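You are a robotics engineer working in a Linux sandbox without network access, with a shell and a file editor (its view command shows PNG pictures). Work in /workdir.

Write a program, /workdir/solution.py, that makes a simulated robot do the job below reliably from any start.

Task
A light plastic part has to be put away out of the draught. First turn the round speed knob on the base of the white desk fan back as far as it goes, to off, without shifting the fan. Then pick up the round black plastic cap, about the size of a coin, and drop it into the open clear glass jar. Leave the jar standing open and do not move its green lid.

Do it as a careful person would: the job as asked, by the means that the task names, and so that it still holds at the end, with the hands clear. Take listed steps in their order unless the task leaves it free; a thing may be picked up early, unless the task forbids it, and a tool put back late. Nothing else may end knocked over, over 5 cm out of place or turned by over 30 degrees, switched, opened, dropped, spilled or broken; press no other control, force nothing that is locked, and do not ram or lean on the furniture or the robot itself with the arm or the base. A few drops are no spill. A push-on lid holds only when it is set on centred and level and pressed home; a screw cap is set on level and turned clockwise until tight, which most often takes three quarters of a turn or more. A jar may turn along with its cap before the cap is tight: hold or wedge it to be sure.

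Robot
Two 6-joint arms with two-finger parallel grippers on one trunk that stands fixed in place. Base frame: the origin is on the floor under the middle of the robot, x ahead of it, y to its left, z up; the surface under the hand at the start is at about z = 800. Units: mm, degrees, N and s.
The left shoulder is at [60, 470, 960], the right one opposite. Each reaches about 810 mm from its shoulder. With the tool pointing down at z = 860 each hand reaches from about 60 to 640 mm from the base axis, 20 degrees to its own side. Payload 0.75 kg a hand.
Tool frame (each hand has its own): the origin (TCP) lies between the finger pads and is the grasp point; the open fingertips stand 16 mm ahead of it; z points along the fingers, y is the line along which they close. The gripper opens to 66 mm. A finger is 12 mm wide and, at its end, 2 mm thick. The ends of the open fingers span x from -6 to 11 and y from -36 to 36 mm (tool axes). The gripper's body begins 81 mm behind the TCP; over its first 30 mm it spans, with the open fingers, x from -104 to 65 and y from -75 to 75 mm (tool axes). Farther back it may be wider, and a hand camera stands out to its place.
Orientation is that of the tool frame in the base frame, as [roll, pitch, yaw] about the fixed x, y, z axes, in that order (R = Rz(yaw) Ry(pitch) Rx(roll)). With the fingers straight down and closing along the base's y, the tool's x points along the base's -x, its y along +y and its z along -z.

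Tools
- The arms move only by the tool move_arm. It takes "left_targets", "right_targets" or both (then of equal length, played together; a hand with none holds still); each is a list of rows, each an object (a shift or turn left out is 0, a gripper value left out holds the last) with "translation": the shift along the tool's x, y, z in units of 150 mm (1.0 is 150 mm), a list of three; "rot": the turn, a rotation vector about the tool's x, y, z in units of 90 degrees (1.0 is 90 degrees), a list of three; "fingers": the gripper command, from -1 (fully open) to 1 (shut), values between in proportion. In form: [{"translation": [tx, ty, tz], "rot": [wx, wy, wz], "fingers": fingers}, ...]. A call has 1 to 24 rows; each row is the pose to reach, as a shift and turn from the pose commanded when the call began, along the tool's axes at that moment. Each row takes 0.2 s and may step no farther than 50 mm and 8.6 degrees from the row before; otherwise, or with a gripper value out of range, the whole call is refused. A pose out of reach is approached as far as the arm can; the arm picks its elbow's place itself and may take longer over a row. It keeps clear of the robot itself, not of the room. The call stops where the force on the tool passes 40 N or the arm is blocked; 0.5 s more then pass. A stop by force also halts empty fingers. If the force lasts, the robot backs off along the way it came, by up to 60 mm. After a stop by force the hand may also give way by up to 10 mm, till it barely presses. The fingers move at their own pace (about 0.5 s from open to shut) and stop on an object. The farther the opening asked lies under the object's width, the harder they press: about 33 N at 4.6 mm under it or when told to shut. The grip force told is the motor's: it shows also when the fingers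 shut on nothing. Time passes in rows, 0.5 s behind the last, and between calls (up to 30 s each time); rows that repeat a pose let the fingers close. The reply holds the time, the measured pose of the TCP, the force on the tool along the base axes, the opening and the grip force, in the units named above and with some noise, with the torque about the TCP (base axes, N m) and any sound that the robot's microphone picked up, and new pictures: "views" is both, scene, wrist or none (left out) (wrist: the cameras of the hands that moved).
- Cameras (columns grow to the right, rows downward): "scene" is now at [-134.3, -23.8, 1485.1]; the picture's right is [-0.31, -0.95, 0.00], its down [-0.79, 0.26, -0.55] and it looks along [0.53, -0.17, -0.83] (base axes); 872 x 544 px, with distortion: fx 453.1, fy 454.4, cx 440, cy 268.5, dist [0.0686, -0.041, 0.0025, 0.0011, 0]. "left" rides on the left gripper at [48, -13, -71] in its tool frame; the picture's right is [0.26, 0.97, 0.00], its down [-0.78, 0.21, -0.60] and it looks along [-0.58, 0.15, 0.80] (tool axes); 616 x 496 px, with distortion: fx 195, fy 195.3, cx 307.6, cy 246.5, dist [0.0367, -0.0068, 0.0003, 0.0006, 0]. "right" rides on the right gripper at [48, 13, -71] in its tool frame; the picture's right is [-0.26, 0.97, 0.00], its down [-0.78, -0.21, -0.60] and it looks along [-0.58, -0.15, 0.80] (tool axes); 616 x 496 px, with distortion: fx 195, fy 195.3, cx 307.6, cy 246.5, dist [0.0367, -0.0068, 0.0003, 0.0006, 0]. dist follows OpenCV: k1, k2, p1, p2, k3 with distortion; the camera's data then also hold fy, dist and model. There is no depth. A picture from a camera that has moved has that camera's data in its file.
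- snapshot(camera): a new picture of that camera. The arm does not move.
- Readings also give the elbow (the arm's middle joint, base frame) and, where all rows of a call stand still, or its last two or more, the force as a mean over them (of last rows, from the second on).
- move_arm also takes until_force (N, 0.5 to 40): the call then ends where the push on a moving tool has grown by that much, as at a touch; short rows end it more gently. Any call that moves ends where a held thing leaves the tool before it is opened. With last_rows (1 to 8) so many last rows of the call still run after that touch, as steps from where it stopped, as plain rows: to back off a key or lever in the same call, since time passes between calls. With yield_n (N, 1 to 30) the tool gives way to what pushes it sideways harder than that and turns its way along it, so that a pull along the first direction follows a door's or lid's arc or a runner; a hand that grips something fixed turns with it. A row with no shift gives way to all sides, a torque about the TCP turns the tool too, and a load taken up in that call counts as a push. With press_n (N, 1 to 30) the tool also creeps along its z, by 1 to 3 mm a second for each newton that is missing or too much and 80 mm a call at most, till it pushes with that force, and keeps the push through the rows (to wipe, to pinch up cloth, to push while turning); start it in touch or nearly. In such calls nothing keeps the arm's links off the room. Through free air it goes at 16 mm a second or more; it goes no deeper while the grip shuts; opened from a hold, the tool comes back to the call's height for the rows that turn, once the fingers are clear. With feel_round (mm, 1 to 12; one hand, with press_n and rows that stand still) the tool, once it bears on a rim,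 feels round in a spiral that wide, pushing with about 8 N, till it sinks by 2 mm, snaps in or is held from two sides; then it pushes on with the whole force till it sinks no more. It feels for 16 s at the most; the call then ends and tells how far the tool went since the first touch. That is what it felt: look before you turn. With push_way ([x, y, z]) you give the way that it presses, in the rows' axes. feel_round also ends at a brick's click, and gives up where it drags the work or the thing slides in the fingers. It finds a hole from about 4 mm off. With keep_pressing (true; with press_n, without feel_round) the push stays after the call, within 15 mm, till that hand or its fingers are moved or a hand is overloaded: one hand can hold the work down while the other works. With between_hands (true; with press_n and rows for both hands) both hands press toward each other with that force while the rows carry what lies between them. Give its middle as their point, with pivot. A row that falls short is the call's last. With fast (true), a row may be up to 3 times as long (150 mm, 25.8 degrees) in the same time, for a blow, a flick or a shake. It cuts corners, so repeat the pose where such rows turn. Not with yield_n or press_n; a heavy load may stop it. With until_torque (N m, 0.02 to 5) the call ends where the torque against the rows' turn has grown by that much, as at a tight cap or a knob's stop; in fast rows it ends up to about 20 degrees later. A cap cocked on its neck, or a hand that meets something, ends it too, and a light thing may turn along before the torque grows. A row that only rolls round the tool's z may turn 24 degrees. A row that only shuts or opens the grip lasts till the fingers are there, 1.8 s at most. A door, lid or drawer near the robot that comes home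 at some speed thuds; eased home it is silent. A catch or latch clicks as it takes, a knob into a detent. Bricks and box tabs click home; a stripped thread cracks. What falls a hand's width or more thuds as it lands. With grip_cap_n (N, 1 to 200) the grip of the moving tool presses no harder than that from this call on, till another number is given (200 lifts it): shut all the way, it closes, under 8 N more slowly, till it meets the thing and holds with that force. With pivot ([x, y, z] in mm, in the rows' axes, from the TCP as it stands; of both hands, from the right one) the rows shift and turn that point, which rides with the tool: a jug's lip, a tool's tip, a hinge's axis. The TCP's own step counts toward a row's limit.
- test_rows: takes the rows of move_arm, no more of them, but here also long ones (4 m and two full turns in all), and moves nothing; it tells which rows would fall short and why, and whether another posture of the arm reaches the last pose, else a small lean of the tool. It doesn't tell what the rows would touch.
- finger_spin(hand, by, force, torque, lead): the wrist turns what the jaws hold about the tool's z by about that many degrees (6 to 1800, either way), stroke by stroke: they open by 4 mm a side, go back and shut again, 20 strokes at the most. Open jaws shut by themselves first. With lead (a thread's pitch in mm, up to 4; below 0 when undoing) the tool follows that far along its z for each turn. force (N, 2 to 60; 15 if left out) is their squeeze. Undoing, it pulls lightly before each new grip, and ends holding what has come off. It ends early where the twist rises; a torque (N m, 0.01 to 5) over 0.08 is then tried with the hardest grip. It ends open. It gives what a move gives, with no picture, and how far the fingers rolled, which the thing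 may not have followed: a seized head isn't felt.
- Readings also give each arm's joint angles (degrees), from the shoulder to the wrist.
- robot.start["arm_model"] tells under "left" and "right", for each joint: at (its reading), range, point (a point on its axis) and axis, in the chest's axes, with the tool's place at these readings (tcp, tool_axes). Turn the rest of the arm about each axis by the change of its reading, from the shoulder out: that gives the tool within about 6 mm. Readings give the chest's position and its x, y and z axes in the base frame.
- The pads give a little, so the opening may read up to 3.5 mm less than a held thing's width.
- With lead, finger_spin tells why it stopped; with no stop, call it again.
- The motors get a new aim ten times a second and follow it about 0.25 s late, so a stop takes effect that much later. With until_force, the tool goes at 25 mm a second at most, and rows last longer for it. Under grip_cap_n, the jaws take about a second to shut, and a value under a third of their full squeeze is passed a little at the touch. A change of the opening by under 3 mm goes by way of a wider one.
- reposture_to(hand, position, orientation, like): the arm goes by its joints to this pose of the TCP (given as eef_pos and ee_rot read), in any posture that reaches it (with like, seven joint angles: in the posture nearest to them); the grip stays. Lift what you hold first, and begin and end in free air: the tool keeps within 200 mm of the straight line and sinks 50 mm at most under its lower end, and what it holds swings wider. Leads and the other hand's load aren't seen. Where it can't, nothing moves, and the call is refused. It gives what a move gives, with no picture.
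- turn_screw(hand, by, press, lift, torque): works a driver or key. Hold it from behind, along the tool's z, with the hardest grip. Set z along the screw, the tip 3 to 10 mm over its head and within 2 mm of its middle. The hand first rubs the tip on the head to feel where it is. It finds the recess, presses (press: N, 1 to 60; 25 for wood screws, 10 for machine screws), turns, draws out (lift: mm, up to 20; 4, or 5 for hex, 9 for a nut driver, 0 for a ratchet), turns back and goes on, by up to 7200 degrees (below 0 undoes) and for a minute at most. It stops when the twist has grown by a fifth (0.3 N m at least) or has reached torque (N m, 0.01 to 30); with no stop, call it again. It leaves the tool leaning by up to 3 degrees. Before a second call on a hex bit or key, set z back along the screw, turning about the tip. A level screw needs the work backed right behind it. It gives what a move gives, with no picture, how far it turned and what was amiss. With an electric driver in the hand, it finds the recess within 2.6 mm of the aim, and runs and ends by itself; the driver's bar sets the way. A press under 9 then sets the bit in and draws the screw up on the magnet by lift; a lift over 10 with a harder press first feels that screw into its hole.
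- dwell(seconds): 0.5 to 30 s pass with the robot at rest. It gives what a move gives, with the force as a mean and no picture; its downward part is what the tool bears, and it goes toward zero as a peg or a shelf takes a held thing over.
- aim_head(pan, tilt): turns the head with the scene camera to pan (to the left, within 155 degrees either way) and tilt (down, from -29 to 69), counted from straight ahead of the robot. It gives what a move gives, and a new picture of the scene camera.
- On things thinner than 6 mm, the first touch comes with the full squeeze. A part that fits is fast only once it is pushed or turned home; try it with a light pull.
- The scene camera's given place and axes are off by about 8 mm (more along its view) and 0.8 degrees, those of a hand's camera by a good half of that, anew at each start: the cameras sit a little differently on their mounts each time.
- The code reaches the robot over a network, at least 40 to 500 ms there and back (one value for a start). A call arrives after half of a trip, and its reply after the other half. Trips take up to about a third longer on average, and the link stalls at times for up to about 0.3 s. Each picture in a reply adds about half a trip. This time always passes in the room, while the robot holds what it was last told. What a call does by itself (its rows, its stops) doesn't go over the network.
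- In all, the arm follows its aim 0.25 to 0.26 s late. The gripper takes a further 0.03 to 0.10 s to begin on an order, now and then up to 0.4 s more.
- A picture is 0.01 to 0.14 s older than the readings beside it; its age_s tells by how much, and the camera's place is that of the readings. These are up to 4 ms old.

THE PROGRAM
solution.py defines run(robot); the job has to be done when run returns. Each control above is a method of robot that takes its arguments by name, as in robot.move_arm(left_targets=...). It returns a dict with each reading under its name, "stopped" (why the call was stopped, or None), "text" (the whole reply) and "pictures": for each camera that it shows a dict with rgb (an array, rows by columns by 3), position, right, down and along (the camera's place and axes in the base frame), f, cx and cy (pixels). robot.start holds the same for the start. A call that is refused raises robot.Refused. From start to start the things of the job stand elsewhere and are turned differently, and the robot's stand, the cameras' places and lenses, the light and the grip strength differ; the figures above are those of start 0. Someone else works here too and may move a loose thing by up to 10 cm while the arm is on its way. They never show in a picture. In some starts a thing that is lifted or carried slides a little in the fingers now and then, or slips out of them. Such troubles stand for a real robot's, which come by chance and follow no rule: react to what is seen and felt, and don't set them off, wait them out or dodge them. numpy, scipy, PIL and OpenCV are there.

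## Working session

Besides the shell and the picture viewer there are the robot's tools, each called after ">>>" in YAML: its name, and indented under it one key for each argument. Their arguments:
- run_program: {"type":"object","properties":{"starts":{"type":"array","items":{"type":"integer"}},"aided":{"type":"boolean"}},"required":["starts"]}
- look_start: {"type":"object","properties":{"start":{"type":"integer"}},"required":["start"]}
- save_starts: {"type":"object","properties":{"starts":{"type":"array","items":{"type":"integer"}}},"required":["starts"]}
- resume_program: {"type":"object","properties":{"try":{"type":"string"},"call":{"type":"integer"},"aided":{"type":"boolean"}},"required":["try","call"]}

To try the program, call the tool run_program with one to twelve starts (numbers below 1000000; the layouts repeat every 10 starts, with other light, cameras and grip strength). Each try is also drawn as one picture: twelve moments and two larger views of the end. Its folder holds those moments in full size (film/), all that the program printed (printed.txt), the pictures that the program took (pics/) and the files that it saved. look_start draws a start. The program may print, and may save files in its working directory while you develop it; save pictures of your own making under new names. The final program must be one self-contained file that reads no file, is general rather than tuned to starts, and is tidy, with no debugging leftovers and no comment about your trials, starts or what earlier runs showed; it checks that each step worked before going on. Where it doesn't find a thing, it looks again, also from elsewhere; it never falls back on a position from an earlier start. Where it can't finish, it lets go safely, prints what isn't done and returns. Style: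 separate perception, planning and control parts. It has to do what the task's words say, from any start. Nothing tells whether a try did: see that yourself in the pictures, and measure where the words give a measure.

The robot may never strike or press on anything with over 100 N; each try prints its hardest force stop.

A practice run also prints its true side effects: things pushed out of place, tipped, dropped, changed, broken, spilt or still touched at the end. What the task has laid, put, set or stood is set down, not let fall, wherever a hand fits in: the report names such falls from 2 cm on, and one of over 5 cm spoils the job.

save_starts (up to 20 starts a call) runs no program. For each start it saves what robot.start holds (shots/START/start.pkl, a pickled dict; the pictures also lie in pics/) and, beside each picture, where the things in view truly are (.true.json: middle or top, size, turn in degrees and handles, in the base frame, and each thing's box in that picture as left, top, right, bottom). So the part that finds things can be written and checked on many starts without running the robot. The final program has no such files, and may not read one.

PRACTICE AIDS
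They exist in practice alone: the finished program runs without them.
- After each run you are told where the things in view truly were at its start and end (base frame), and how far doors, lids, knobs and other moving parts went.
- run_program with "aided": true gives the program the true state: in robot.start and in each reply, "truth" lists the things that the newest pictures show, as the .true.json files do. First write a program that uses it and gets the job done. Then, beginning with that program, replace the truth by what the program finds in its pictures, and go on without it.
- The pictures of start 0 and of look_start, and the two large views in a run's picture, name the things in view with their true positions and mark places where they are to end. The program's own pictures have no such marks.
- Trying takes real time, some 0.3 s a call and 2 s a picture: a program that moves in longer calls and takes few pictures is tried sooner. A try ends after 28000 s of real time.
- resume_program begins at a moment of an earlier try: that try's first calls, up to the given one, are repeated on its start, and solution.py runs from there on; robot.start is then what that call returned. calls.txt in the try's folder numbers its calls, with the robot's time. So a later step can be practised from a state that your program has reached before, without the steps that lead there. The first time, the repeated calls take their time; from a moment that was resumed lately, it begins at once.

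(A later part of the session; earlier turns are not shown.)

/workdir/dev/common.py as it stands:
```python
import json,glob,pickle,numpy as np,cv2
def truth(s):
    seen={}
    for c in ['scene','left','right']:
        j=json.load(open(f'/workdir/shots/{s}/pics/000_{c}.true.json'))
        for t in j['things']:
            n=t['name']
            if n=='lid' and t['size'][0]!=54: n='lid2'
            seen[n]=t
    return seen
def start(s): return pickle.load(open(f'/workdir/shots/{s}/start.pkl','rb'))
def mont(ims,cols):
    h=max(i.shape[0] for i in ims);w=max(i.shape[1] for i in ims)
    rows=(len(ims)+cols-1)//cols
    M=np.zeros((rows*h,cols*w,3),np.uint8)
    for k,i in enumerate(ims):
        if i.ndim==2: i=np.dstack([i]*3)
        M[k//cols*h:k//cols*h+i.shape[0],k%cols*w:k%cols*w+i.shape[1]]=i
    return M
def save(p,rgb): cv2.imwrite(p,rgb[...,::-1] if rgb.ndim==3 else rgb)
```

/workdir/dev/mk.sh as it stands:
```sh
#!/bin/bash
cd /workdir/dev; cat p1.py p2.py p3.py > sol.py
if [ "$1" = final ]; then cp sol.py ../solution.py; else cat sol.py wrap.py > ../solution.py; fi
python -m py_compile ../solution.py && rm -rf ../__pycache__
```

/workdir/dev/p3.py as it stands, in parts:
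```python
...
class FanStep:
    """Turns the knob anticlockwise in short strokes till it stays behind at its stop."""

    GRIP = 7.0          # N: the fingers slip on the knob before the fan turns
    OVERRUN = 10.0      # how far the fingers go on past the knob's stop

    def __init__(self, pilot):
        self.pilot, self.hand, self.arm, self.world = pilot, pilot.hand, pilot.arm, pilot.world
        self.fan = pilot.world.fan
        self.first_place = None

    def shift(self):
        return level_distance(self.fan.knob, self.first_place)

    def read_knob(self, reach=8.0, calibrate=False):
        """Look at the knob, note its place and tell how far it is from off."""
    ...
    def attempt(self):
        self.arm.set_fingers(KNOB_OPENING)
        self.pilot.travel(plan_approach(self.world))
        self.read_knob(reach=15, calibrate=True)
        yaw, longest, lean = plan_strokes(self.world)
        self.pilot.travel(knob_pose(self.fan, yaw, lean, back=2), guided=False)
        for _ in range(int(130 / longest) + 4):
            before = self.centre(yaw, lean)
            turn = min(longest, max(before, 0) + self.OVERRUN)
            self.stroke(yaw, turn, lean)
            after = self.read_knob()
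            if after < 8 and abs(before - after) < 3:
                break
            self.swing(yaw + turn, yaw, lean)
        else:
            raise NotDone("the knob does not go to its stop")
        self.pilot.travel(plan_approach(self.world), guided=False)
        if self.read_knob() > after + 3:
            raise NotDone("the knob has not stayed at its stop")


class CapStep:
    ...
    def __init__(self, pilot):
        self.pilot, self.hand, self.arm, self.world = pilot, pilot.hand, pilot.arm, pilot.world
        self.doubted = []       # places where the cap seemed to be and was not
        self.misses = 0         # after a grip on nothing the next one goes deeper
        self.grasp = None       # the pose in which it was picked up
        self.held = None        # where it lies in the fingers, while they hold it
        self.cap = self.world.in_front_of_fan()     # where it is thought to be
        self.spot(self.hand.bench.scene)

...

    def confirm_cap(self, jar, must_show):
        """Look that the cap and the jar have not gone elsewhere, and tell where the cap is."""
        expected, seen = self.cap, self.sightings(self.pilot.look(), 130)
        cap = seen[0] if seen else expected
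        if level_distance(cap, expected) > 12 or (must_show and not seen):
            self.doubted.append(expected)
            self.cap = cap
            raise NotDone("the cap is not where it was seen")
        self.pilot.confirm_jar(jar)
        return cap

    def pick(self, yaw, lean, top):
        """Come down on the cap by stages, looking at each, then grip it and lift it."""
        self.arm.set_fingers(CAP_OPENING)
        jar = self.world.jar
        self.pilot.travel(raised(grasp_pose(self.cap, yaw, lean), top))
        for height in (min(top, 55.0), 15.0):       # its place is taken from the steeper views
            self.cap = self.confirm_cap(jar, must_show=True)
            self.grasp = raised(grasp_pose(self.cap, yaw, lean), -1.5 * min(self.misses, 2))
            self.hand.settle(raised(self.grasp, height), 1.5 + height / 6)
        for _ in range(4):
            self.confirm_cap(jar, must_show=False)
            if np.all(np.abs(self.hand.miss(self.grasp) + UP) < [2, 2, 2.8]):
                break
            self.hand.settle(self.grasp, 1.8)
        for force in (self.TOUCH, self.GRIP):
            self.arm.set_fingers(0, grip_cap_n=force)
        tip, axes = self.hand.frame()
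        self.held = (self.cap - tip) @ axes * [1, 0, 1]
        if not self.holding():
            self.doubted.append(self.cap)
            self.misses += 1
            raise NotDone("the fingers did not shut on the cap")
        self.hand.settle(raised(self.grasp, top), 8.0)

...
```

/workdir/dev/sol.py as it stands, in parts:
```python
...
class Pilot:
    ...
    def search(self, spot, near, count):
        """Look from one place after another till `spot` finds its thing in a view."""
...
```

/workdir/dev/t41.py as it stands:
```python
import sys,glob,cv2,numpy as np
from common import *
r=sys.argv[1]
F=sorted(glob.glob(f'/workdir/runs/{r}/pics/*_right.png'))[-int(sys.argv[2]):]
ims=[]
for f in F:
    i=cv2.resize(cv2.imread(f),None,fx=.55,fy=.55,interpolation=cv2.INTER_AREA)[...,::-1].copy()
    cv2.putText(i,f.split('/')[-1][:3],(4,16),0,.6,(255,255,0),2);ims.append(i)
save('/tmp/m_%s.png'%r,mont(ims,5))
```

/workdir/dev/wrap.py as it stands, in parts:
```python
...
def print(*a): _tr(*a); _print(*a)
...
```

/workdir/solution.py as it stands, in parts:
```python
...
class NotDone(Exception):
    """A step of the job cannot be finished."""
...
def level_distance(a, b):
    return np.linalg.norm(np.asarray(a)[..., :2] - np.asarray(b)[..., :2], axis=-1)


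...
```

View /tmp/m_021_start50.png

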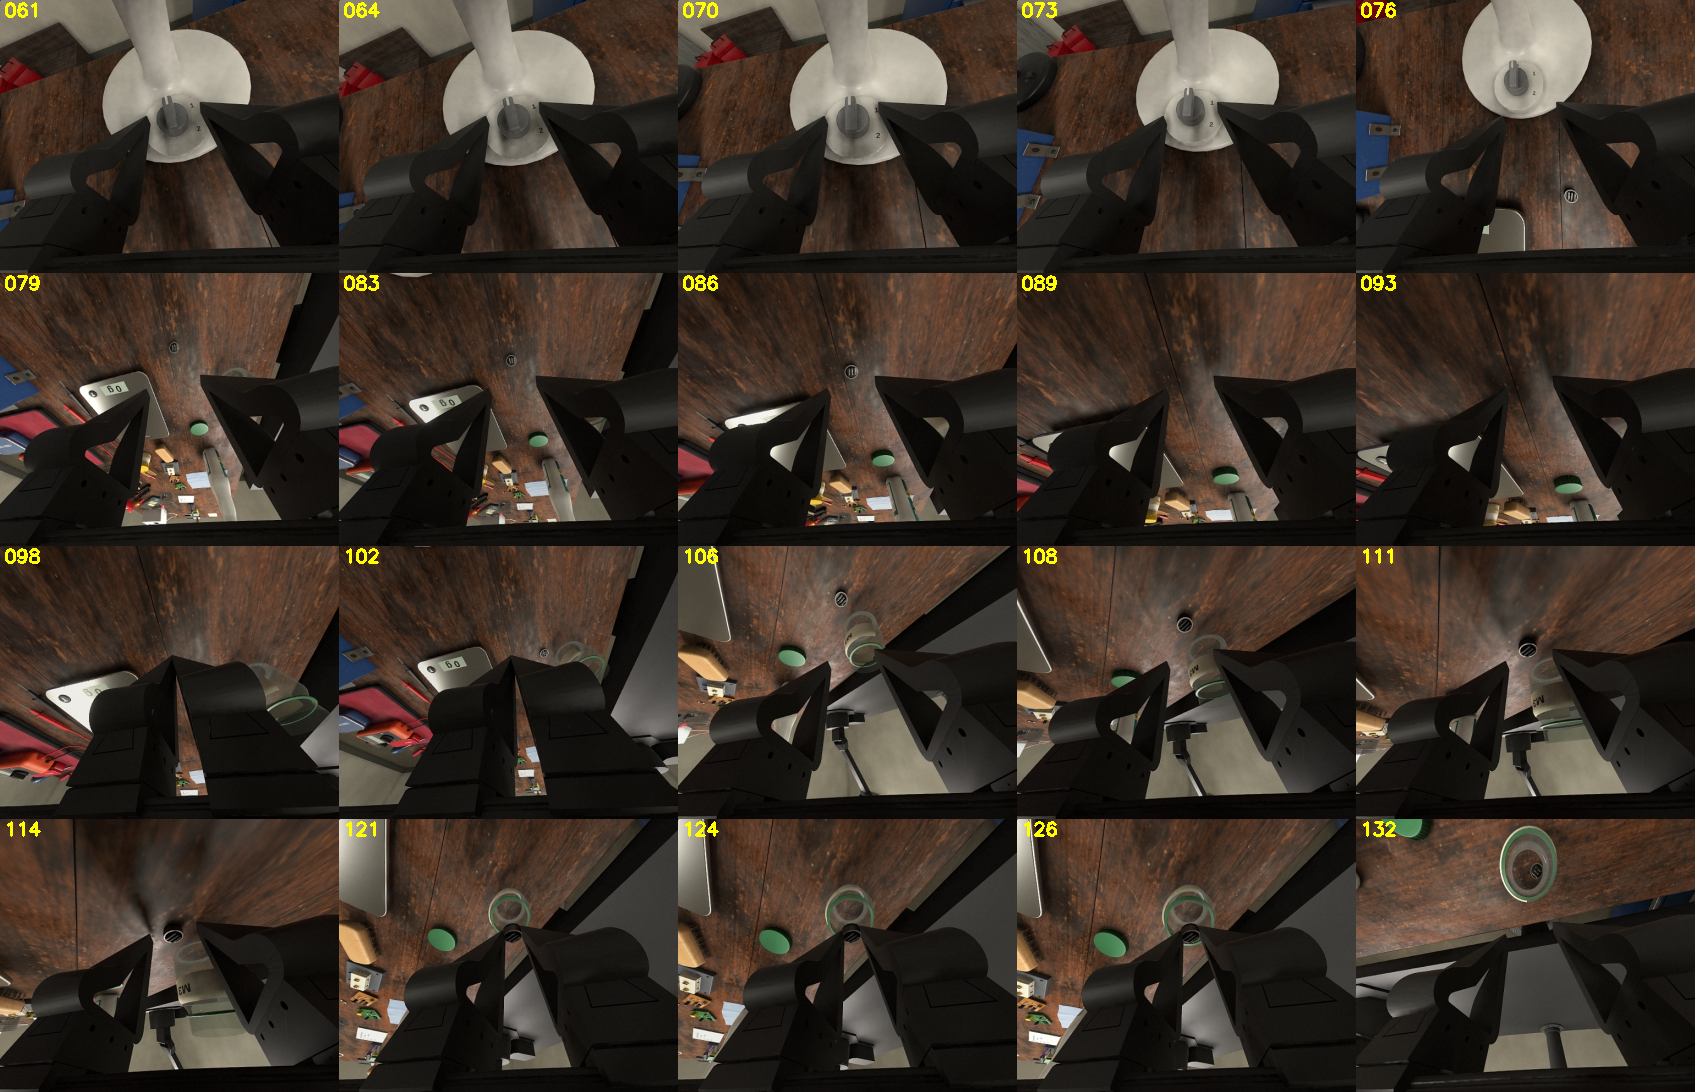

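View /tmp/m_021_start54.png

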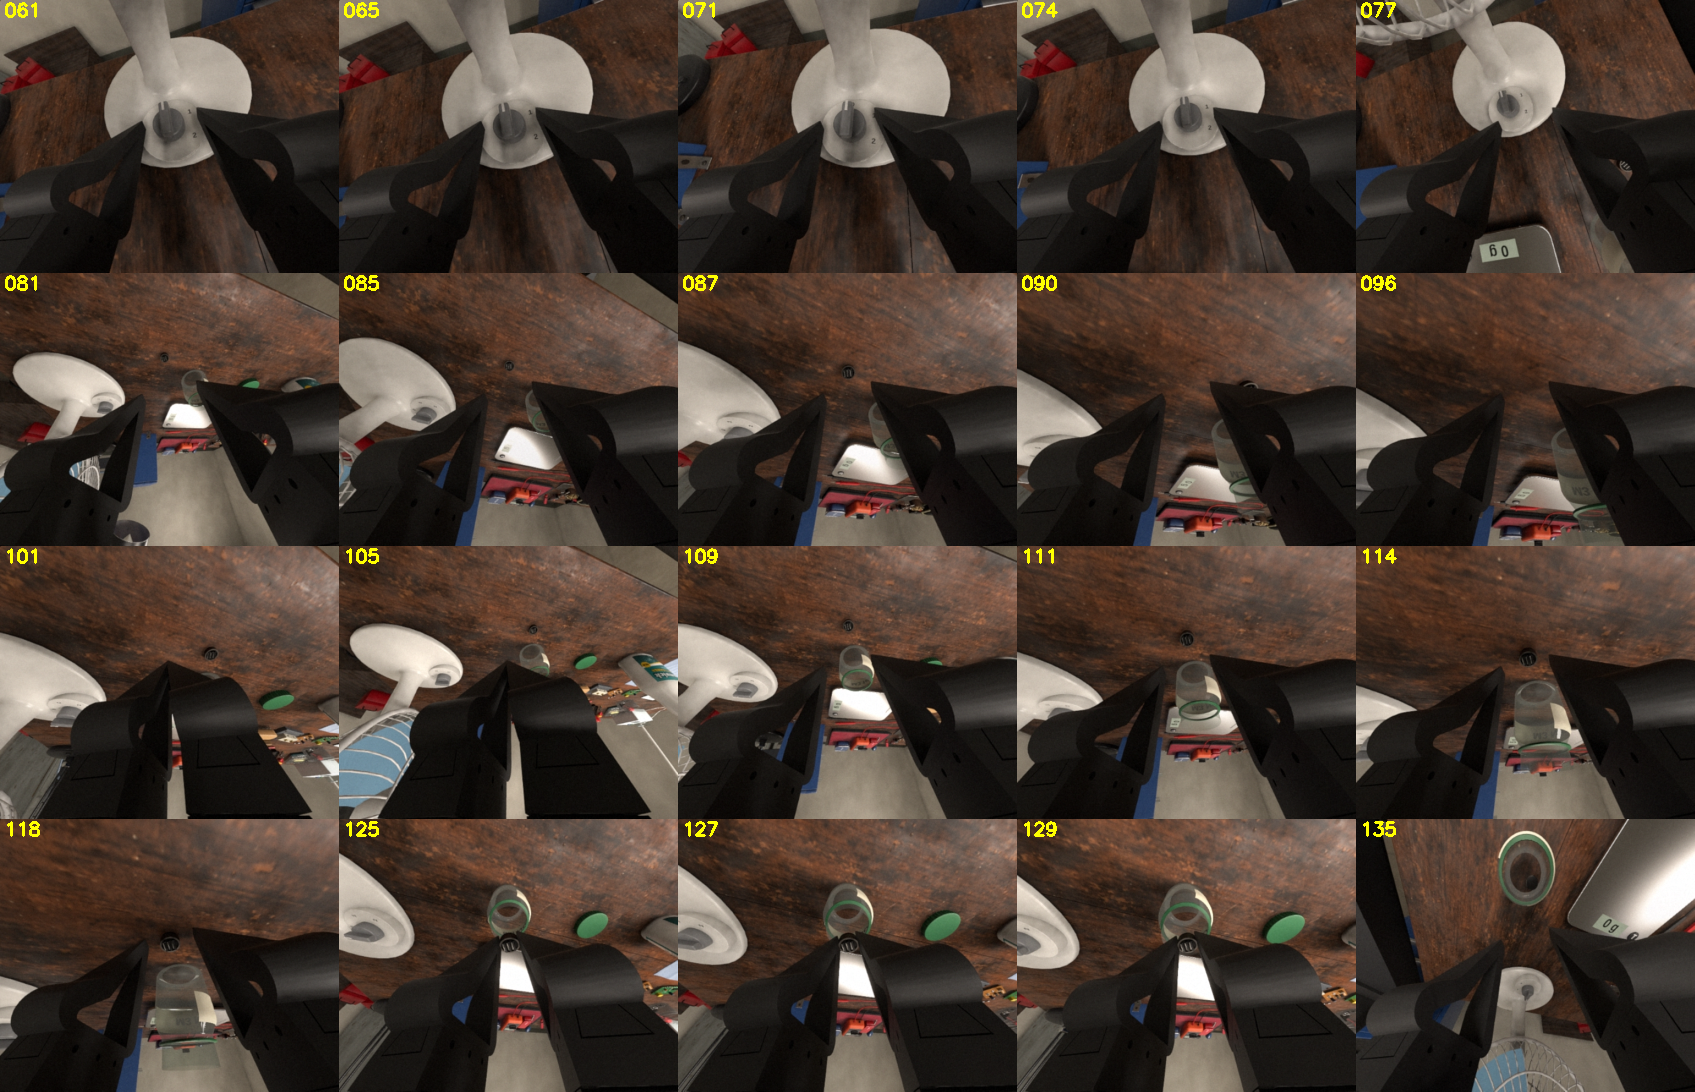

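View /tmp/m_021_start58.png

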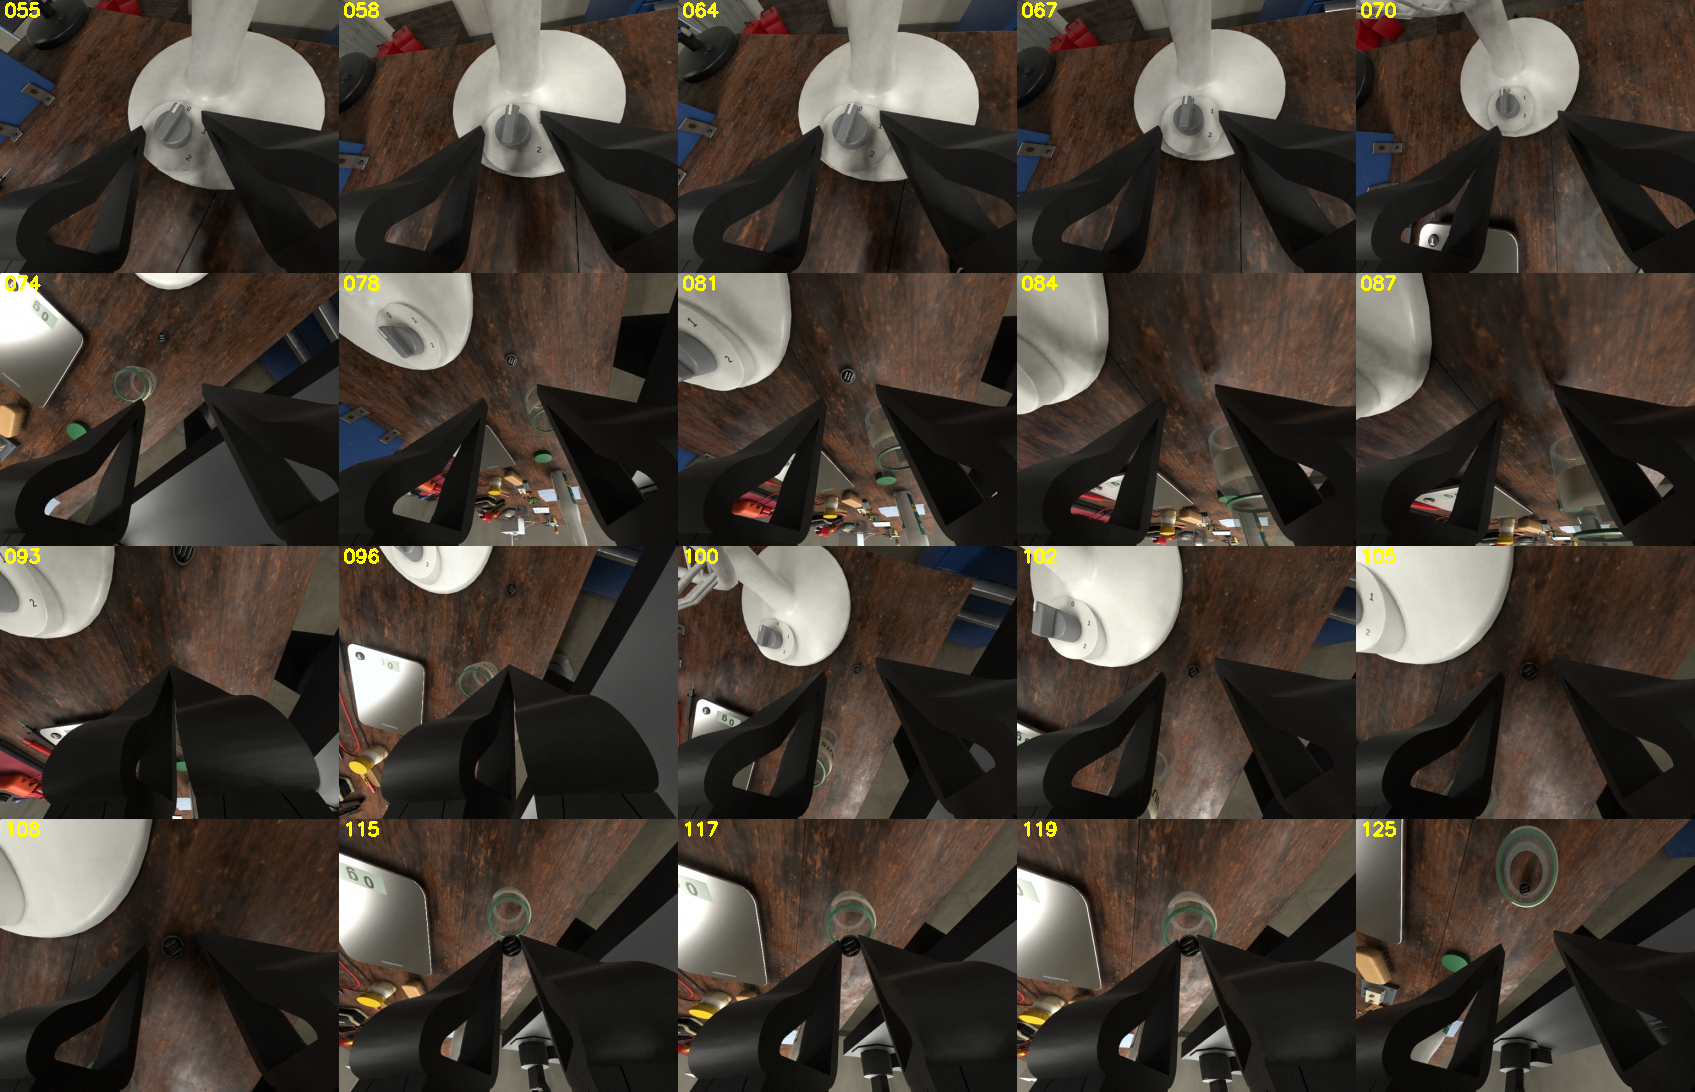

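```bash
cd /workdir/dev; cat > t42.py <<'E'
import re,glob,numpy as np
tot=0;miss=[]
for d in sorted(glob.glob('/workdir/runs/*/trace.txt')):
    n=d.split('/')[-2]
    if int(n[:3])<12: continue
    L=open(d).read().splitlines()
    inpick=False;z=None
    for i,l in enumerate(L):
        if re.match(r'\d+ t=',l):
            inpick='confirm_cap' in l
            c=re.search(r'cap (\[[^\]]*\] \S+)',l)
        k=re.match(r'\s+look (\d+) located \w+ pose \[([^\]]*)\]',l)
        if k: z=float(k.group(2).split()[2])-800;idx=int(k.group(1))
        if inpick and l.startswith('     cap') and z<30:
            tot+=1
            if l.strip()=='cap':
                nxt=[x for x in L[i:i+25] if x.startswith('Trying')]
                print(n,idx,round(z),c and c.group(1),nxt[:1])
print(tot)
E
python t42.py
```

```text
012_start32 55 21 [387.0, -251.0, 809.0] 90 ['Trying again, because the cap is not where it was seen.']
012_start33 72 2 [438.0, 98.0, 805.0] 0 ['Trying again, because the cap is not where it was seen.']
012_start33 96 4 [443.0, 106.0, 805.0] 0 ['Trying again, because the cap is not where it was seen.']
012_start33 106 20 [443.0, 106.0, 805.0] 0 ['Trying again, because the cap is not where it was seen.']
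012_start33 117 19 [443.0, 106.0, 805.0] 0 ['Trying again, because the cap is not where it was seen.']
012_start33 140 6 [443.0, 106.0, 805.0] 0 ['Trying again, because the cap is not where it was seen.']
012_start33 152 4 [443.0, 106.0, 805.0] 0 ['Trying again, because the cap is not where it was seen.']
012_start33 164 6 [443.0, 106.0, 805.0] 0 []
013_start39 40 17 [313.0, -40.0, 805.0] 0 ['Trying again, because the fingers did not shut on the cap.']
013_start39 42 2 [313.0, -40.0, 805.0] 0 ['Trying again, because the fingers did not shut on the cap.']
99
```

```bash
cd /workdir/dev; python - <<'E'
s=open('p3.py').read()
def rep(a,b):
    global s
    assert s.count(a)==1,a
    s=s.replace(a,b)
rep('''    OVERRUN = 10.0      # how far the fingers go on past the knob's stop
''','''    OVERRUN = 10.0      # how far the fingers go on past the knob's stop
    READS_OFF = 9.0     # the pointer and the fan's heading are each read to a few degrees
''')
rep("if after < 8 and abs(before - after) < 3:","if after < self.READS_OFF and abs(before - after) < 3:")
rep("if self.read_knob() > after + 3:","if self.read_knob() > self.READS_OFF:")
rep('''        self.misses = 0 ''','''        self.lost_at = None     # where a low view last failed to show it
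        self.misses = 0 ''')
rep('''    def confirm_cap(self, jar, must_show):
        """Look that the cap and the jar have not gone elsewhere, and tell where the cap is."""
''','''    def confirm_cap(self, jar, from_above):
        """Look that the cap and the jar have not gone elsewhere, and tell where the cap is.
        Glare can hide it in a low view, so a second look from above overrules that one."""
''')
rep('''(must_show and not seen):
            self.doubted.append(expected)
            self.cap = cap
            raise NotDone("the cap is not where it was seen")
''','''(from_above and not seen):
            self.doubted.append(expected)
            self.cap = cap
            raise NotDone("the cap is not where it was seen")
        if not seen and (self.lost_at is None or level_distance(expected, self.lost_at) > 12):
            self.lost_at = expected
            raise NotDone("the cap does not show between the fingers")
''')
s=s.replace("must_show=","from_above=")
open('p3.py','w').write(s)
E
./mk.sh final; awk 'length>100' ../solution.py; grep -n "must_show" ../solution.py
```

```text
(no output)
```

>>> run_program:
  starts: [71,50,54,33]

```text
start 71: the program ran to its end; ended at 185 s after 111 calls; force stops 0; side effects: none; picture: runs/023_start71/film.png
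truly, at the start (base frame, mm): desk fan speed dial middle [480.0, -210.0, 847.0], turned to 80.0 degrees (shut 0.0, open 120.0); hinge cap middle [434.0, -59.0, 805.0], turned 25.0 degrees; nut jar middle [371.0, 10.0, 844.0], turned -55.0 degrees; desk fan vanes middle [480.0, -238.0, 1065.0], turned to 18506.6 degrees (shut 0.0, open 180.0); lid middle [380.0, 180.0, 807.0], turned -90.0 degrees; desk fan middle [480.0, -280.0, 999.0], turned 180.0 degrees; spray bottle trigger middle [350.0, 389.0, 1025.0], turned to -0.0 degrees (shut 0.0, open 20.0); spray bottle middle [350.0, 353.0, 935.0], turned -90.0 degrees; kitchen scale middle [558.0, 80.0, 809.0], turned 0.0 degrees; cleaning brush middle [515.0, 270.0, 817.0], turned -78.0 degrees; kitchen scale tare button middle [613.0, -6.0, 819.0], slid to -0.0 (shut 0.0, open 2.0)
truly, at the end (base frame, mm): desk fan speed dial middle [480.0, -210.0, 847.0], turned to -0.0 degrees (shut 0.0, open 120.0); hinge cap middle [405.0, 111.0, 809.0], turned 65.0 degrees; nut jar middle [394.0, 95.0, 844.0], turned -55.0 degrees; spray bottle trigger middle [350.0, 389.0, 1025.0], turned to -0.0 degrees (shut 0.0, open 20.0); lid middle [380.0, 180.0, 807.0], turned -90.0 degrees; desk fan vanes middle [480.0, -238.0, 1065.0], turned to 197084.8 degrees (shut 0.0, open 180.0); spray bottle middle [350.0, 353.0, 935.0], turned -90.0 degrees; kitchen scale middle [558.0, 80.0, 809.0], turned 0.0 degrees; desk fan middle [480.0, -280.0, 999.0], turned -180.0 degrees; kitchen scale tare button middle [613.0, -6.0, 819.0], slid to -0.0 (shut 0.0, open 2.0); cleaning brush middle [515.0, 270.0, 817.0], turned -78.0 degrees; cleaning rag middle [373.0, 598.0, 801.0], its own corners [[266.0, 695.0, 801.0], [274.0, 497.0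, 801.0], [473.0, 505.0, 801.0], [465.0, 702.0, 801.0]], 100% lying open; test probe middle [677.0, 3.0, 806.0], turned -95.0 degrees
truly, parts that move: desk fan speed dial turns from 0 (shut) to 120 (open) degrees: 80 at the start, -0 to 81 on the way, -0 at the end; desk fan vanes turns from 0 (shut) to 180 (open) degrees: 18506.6 at the start, 18506.6 to 197085 on the way, 197085 at the end; spray bottle trigger turns from 0 (shut) to 20 (open) degrees: -0 at the start, -0 to -0 on the way, -0 at the end; kitchen scale tare button slides from 0 (shut) to 2 (open) mm: -0 at the start, -0 to -0 on the way, -0 at the end; middle right small parts cabinet drawer slides from 0 (shut) to 117 (open) mm: 0 at the start, 0 to 0 on the way, 0 at the end; top right small parts cabinet drawer slides from 0 (shut) to 117 (open) mm: 0 at the start, 0 to 0 on the way, 0 at the end; bottom right small parts cabinet drawer slides from 0 (shut) to 117 (open) mm: 0 at the start, 0 to 0 on the way, 0 at the end
The knob is at its stop, 0 mm from where it was first seen.
Trying again, because the jar has been moved.
The cap lies in the jar.

start 50: the program ran to its end; ended at 214 s after 113 calls; force stops 0; side effects: none; picture: runs/023_start50/film.png
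truly, at the start (base frame, mm): desk fan speed dial middle [480.0, -260.0, 847.0], turned to 80.0 degrees (shut 0.0, open 120.0); hinge cap middle [407.0, -102.0, 805.0], turned 173.0 degrees; nut jar middle [293.0, -2.0, 844.0], turned 135.0 degrees; desk fan vanes middle [480.0, -288.0, 1065.0], turned to 18709.0 degrees (shut 0.0, open 180.0); desk fan middle [480.0, -330.0, 999.0], turned 180.0 degrees; lid middle [380.0, 130.0, 807.0], turned -90.0 degrees; spray bottle trigger middle [350.0, 339.0, 1025.0], turned to -0.0 degrees (shut 0.0, open 20.0); spray bottle middle [350.0, 302.0, 935.0], turned -90.0 degrees; kitchen scale middle [558.0, 30.0, 809.0], turned 0.0 degrees; cleaning brush middle [515.0, 220.0, 817.0], turned -78.0 degrees; kitchen scale tare button middle [613.0, -56.0, 819.0], slid to -0.0 (shut 0.0, open 2.0); lid middle [610.0, 250.0, 847.0], turned -120.0 degrees
truly, at the end (base frame, mm): desk fan speed dial middle [480.0, -260.0, 847.0], turned to 0.0 degrees (shut 0.0, open 120.0); hinge cap middle [292.0, -4.0, 809.0], turned 124.0 degrees; nut jar middle [293.0, -2.0, 844.0], turned 135.0 degrees; spray bottle trigger middle [350.0, 339.0, 1025.0], turned to -0.0 degrees (shut 0.0, open 20.0); lid middle [380.0, 130.0, 807.0], turned -90.0 degrees; desk fan vanes middle [480.0, -288.0, 1065.0], turned to 221991.4 degrees (shut 0.0, open 180.0); kitchen scale middle [558.0, 30.0, 809.0], turned 0.0 degrees; spray bottle middle [350.0, 302.0, 935.0], turned -90.0 degrees; desk fan middle [480.0, -330.0, 999.0], turned -180.0 degrees; kitchen scale tare button middle [613.0, -56.0, 819.0], slid to -0.0 (shut 0.0, open 2.0); cleaning brush middle [515.0, 220.0, 817.0], turned -78.0 degrees; cleaning rag middle [373.0, 548.0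, 801.0], its own corners [[266.0, 645.0, 801.0], [274.0, 447.0, 801.0], [473.0, 455.0, 801.0], [465.0, 652.0, 801.0]], 100% lying open; test probe middle [677.0, -47.0, 806.0], turned -95.0 degrees
truly, parts that move: desk fan speed dial turns from 0 (shut) to 120 (open) degrees: 80 at the start, -0 to 80.2 on the way, 0 at the end; desk fan vanes turns from 0 (shut) to 180 (open) degrees: 18709 at the start, 18709 to 221991 on the way, 221991 at the end; spray bottle trigger turns from 0 (shut) to 20 (open) degrees: -0 at the start, -0 to -0 on the way, -0 at the end; kitchen scale tare button slides from 0 (shut) to 2 (open) mm: -0 at the start, -0 to -0 on the way, -0 at the end; middle right small parts cabinet drawer slides from 0 (shut) to 117 (open) mm: 0 at the start, 0 to 0 on the way, 0 at the end; top right small parts cabinet drawer slides from 0 (shut) to 117 (open) mm: 0 at the start, 0 to 0 on the way, 0 at the end; bottom right small parts cabinet drawer slides from 0 (shut) to 117 (open) mm: 0 at the start, 0 to 0 on the way, 0 at the end
The knob is at its stop, 0 mm from where it was first seen.
Trying again, because the cap is not where it was seen.
The cap lies in the jar.

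start 54: the program ran to its end; ended at 174 s after 105 calls; force stops 0; side effects: none; picture: runs/023_start54/film.png
truly, at the start (base frame, mm): desk fan speed dial middle [480.0, -260.0, 847.0], turned to 80.0 degrees (shut 0.0, open 120.0); hinge cap middle [340.0, -132.0, 805.0], turned -63.0 degrees; nut jar middle [386.0, -43.0, 844.0], turned 146.0 degrees; desk fan vanes middle [480.0, -288.0, 1065.0], turned to 18987.2 degrees (shut 0.0, open 180.0); desk fan middle [480.0, -330.0, 999.0], turned 180.0 degrees; lid middle [380.0, 130.0, 807.0], turned -90.0 degrees; spray bottle trigger middle [350.0, 339.0, 1025.0], turned to -0.0 degrees (shut 0.0, open 20.0); spray bottle middle [350.0, 302.0, 935.0], turned -90.0 degrees; kitchen scale middle [558.0, 30.0, 809.0], turned 0.0 degrees; cleaning brush middle [515.0, 220.0, 817.0], turned -78.0 degrees; kitchen scale tare button middle [613.0, -56.0, 819.0], slid to -0.0 (shut 0.0, open 2.0)
truly, at the end (base frame, mm): desk fan speed dial middle [480.0, -260.0, 847.0], turned to -0.0 degrees (shut 0.0, open 120.0); hinge cap middle [376.0, 39.0, 813.0], turned -49.0 degrees; nut jar middle [393.0, 46.0, 844.0], turned 149.0 degrees; spray bottle trigger middle [350.0, 339.0, 1025.0], turned to -0.0 degrees (shut 0.0, open 20.0); lid middle [380.0, 130.0, 807.0], turned -90.0 degrees; desk fan vanes middle [480.0, -288.0, 1065.0], turned to 175198.6 degrees (shut 0.0, open 180.0); kitchen scale middle [558.0, 30.0, 809.0], turned 0.0 degrees; kitchen scale tare button middle [613.0, -56.0, 819.0], slid to -0.0 (shut 0.0, open 2.0); desk fan middle [480.0, -330.0, 999.0], turned -180.0 degrees; spray bottle middle [350.0, 302.0, 935.0], turned -90.0 degrees; cleaning brush middle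 [515.0, 220.0, 817.0], turned -78.0 degrees; test probe middle [677.0, -47.0, 806.0], turned -95.0 degrees; cleaning rag middle [373.0, 548.0, 801.0], its own corners [[266.0, 645.0, 801.0], [274.0, 447.0, 801.0], [473.0, 455.0, 801.0], [465.0, 652.0, 801.0]], 100% lying open; lid middle [610.0, 250.0, 847.0], turned -120.0 degrees; test probe middle [716.0, -7.0, 806.0], turned -86.0 degrees; flux jar middle [610.0, 250.0, 825.0], turned -120.0 degrees
truly, parts that move: desk fan speed dial turns from 0 (shut) to 120 (open) degrees: 80 at the start, -0 to 80.5 on the way, -0 at the end; desk fan vanes turns from 0 (shut) to 180 (open) degrees: 18987.2 at the start, 18987.2 to 175199 on the way, 175199 at the end; spray bottle trigger turns from 0 (shut) to 20 (open) degrees: -0 at the start, -0 to -0 on the way, -0 at the end; kitchen scale tare button slides from 0 (shut) to 2 (open) mm: -0 at the start, -0 to -0 on the way, -0 at the end; top right small parts cabinet drawer slides from 0 (shut) to 117 (open) mm: 0 at the start, 0 to 0 on the way, 0 at the end; middle right small parts cabinet drawer slides from 0 (shut) to 117 (open) mm: 0 at the start, 0 to 0 on the way, 0 at the end; bottom right small parts cabinet drawer slides from 0 (shut) to 117 (open) mm: 0 at the start, 0 to 0 on the way, 0 at the end; desk lamp switch slides from 0 (shut) to 2 (open) mm: -0 at the start, -0 to -0 on the way, -0 at the end
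The knob is at its stop, 0 mm from where it was first seen.
Trying again, because the jar has been moved.
The cap lies in the jar.

start 33: the program ran to its end; ended at 209 s after 108 calls; force stops 0; side effects: none; picture: runs/023_start33/film.png
truly, at the start (base frame, mm): desk fan speed dial middle [480.0, -210.0, 847.0], turned to 80.0 degrees (shut 0.0, open 120.0); hinge cap middle [416.0, -7.0, 805.0], turned -62.0 degrees; nut jar middle [302.0, -29.0, 844.0], turned -161.0 degrees; desk fan vanes middle [480.0, -238.0, 1065.0], turned to 18354.9 degrees (shut 0.0, open 180.0); desk fan middle [480.0, -280.0, 999.0], turned 180.0 degrees; lid middle [380.0, 180.0, 807.0], turned -90.0 degrees; spray bottle trigger middle [350.0, 389.0, 1025.0], turned to -0.0 degrees (shut 0.0, open 20.0); spray bottle middle [350.0, 353.0, 935.0], turned -90.0 degrees; kitchen scale middle [558.0, 80.0, 809.0], turned 0.0 degrees; kitchen scale tare button middle [613.0, -6.0, 819.0], slid to -0.0 (shut 0.0, open 2.0); cleaning brush middle [515.0, 270.0, 817.0], turned -78.0 degrees
truly, at the end (base frame, mm): desk fan speed dial middle [480.0, -210.0, 847.0], turned to -0.0 degrees (shut 0.0, open 120.0); hinge cap middle [304.0, -37.0, 809.0], turned -115.0 degrees; nut jar middle [302.0, -29.0, 844.0], turned -161.0 degrees; spray bottle trigger middle [350.0, 389.0, 1025.0], turned to -0.0 degrees (shut 0.0, open 20.0); desk fan vanes middle [480.0, -238.0, 1065.0], turned to 249872.1 degrees (shut 0.0, open 180.0); desk fan middle [480.0, -280.0, 999.0], turned -180.0 degrees; lid middle [380.0, 180.0, 807.0], turned -90.0 degrees; kitchen scale middle [558.0, 80.0, 809.0], turned 0.0 degrees; spray bottle middle [350.0, 353.0, 935.0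], turned -90.0 degrees; kitchen scale tare button middle [613.0, -6.0, 819.0], slid to -0.0 (shut 0.0, open 2.0); test probe middle [677.0, 3.0, 806.0], turned -95.0 degrees; cleaning brush middle [515.0, 270.0, 817.0], turned -78.0 degrees; cleaning rag middle [373.0, 598.0, 801.0], its own corners [[266.0, 695.0, 801.0], [274.0, 497.0, 801.0], [473.0, 505.0, 801.0], [465.0, 702.0, 801.0]], 100% lying open; test probe middle [716.0, 43.0, 806.0], turned -86.0 degrees
truly, parts that move: desk fan speed dial turns from 0 (shut) to 120 (open) degrees: 80 at the start, -0 to 83.2 on the way, -0 at the end; desk fan vanes turns from 0 (shut) to 180 (open) degrees: 18354.9 at the start, 18354.9 to 249872 on the way, 249872 at the end; spray bottle trigger turns from 0 (shut) to 20 (open) degrees: -0 at the start, -0 to -0 on the way, -0 at the end; kitchen scale tare button slides from 0 (shut) to 2 (open) mm: -0 at the start, -0 to -0 on the way, -0 at the end; slotted terminal screw turns from 0 (shut) to 340 (open) degrees: 0 at the start, 0 to 0 on the way, 0 at the end; top right small parts cabinet drawer slides from 0 (shut) to 117 (open) mm: 0 at the start, 0 to 0 on the way, 0 at the end; middle right small parts cabinet drawer slides from 0 (shut) to 117 (open) mm: 0 at the start, 0 to 0 on the way, 0 at the end; bottom right small parts cabinet drawer slides from 0 (shut) to 117 (open) mm: 0 at the start, 0 to 0 on the way, 0 at the end
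The knob is at its stop, 1 mm from where it was first seen.
The cap lies in the jar.
```

```bash
cd /workdir/dev; python t41.py 023_start54 15; tail -32 ../runs/023_start54/calls.txt | tr '\n' ';'; ls ../runs/023_start54/pics | grep png | tail -22 | tr '\n' ' '
```

```text
74 120.8 s move_arm;75 121.5 s move_arm;76 124.3 s move_arm;77 125.9 s move_arm;78 126.7 s move_arm;79 129.5 s move_arm;80 130.3 s move_arm;81 131.1 s snapshot;82 133.1 s move_arm;83 133.9 s move_arm;84 134.7 s snapshot;85 136.3 s move_arm;86 137.2 s move_arm;87 137.9 s snapshot;88 141.4 s move_arm;89 142.4 s move_arm;90 145.0 s move_arm;91 147.9 s move_arm;92 148.7 s move_arm;93 150.5 s move_arm;94 151.3 s move_arm;95 153.2 s move_arm;96 154.0 s move_arm;97 155.9 s move_arm;98 157.1 s move_arm;99 164.4 s move_arm;100 166.2 s move_arm;101 167.0 s move_arm;102 168.8 s move_arm;103 170.0 s move_arm;104 170.8 s move_arm;105 173.6 s move_arm;068_right.png 069_scene.png 071_right.png 072_scene.png 074_right.png 076_scene.png 078_right.png 082_right.png 083_scene.png 085_right.png 089_right.png 091_right.png 092_scene.png 094_right.png 095_scene.png 097_right.png 098_scene.png 104_right.png 106_right.png 108_right.png 115_right.png 118_right.png 
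```

View /tmp/m_023_start54.png

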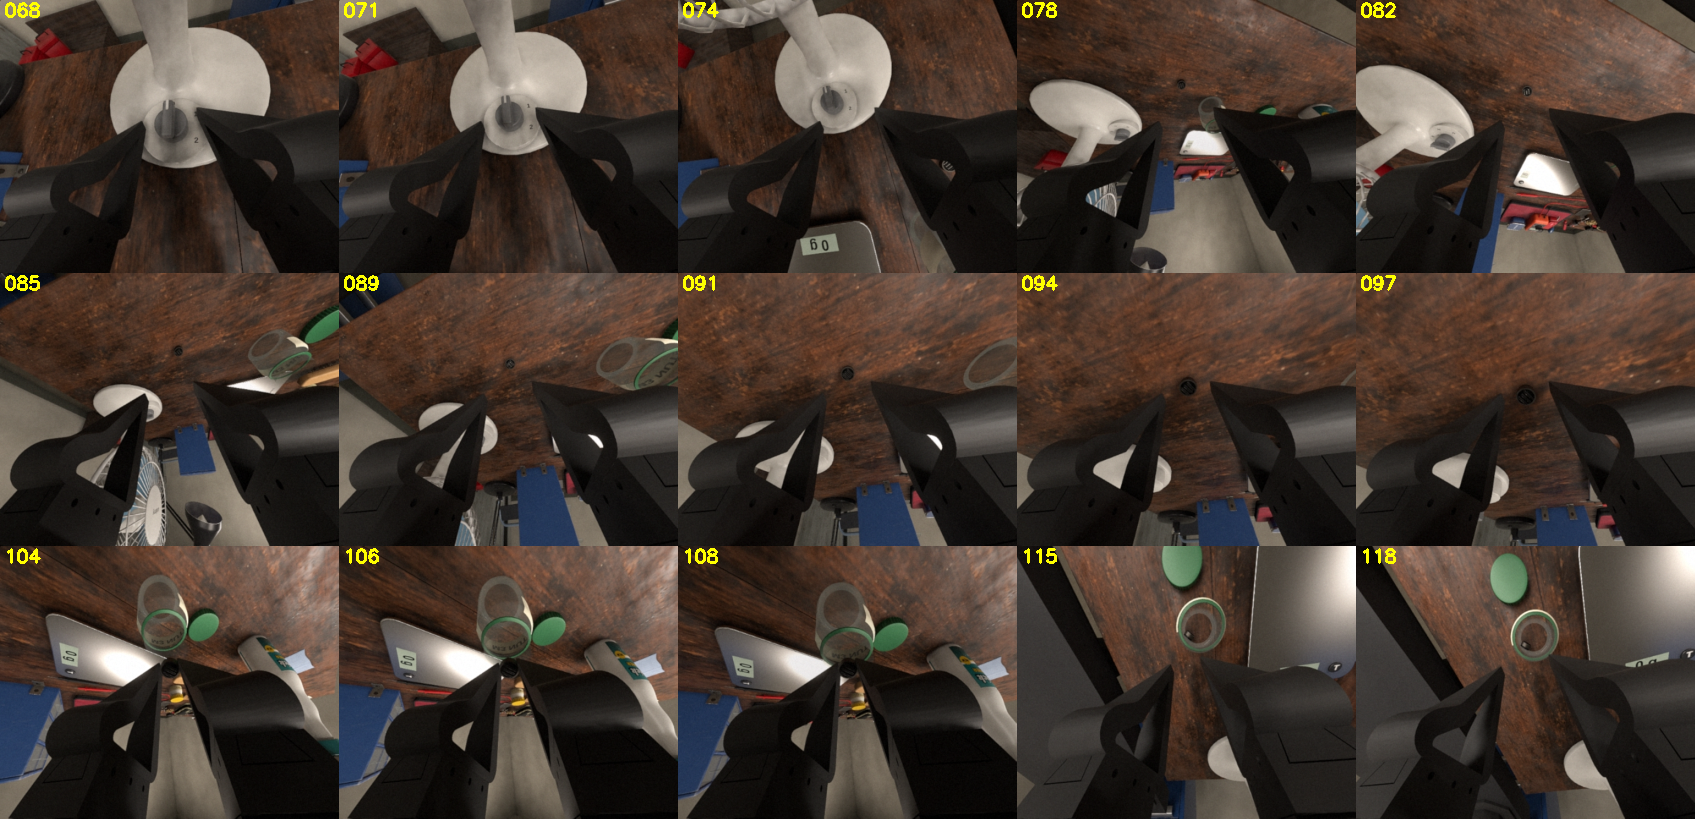

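View /workdir/runs/023_start54/film.png

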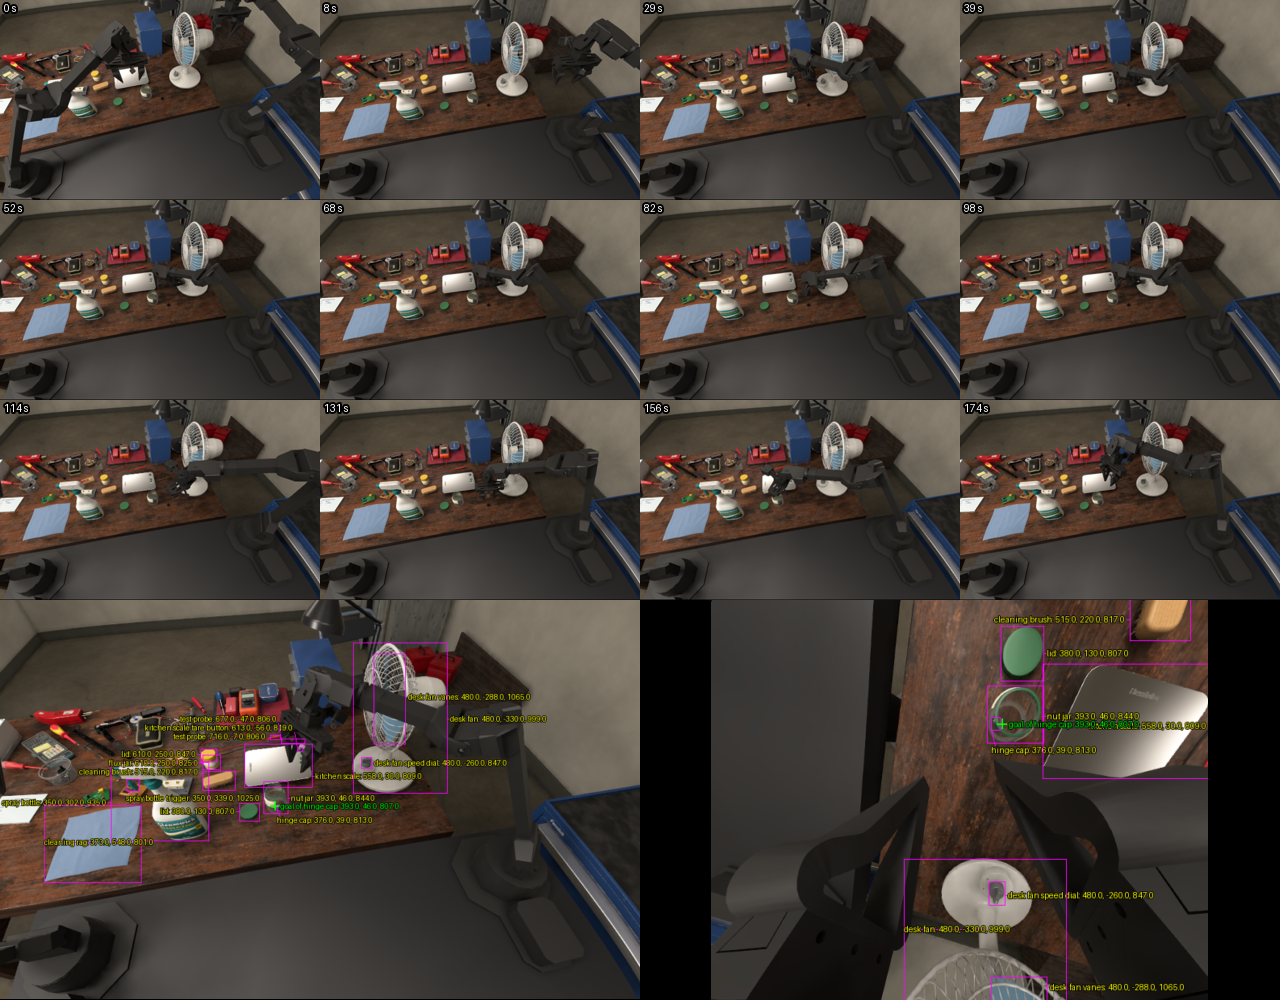

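```bash
cd /workdir/dev; ls ../runs/023_start54/film; python - <<'E'
import cv2,glob,numpy as np
from common import *
F=sorted(glob.glob('/workdir/runs/023_start54/film/*'))
I=[cv2.imread(f) for f in F]
print([i.shape for i in I])
h,w=I[0].shape[:2];k=w/320
x,y=int(139*k),int(101*k)
C=[cv2.resize(i[y-45:y+35,x-40:x+60],None,fx=5,fy=5,interpolation=cv2.INTER_CUBIC)[...,::-1] for i in I[8:12]]
C.append(np.clip(128+3*(C[3].astype(int)-C[1]),0,255).astype(np.uint8))
save('/tmp/a.png',mont(C,3))
E
```

```text
00_0s.png
01_8s.png
02_29s.png
03_39s.png
04_52s.png
05_68s.png
06_82s.png
07_98s.png
08_114s.png
09_131s.png
10_156s.png
11_174s.png
[(400, 640, 3), (400, 640, 3), (400, 640, 3), (400, 640, 3), (400, 640, 3), (400, 640, 3), (400, 640, 3), (400, 640, 3), (400, 640, 3), (400, 640, 3), (400, 640, 3), (400, 640, 3)]
```

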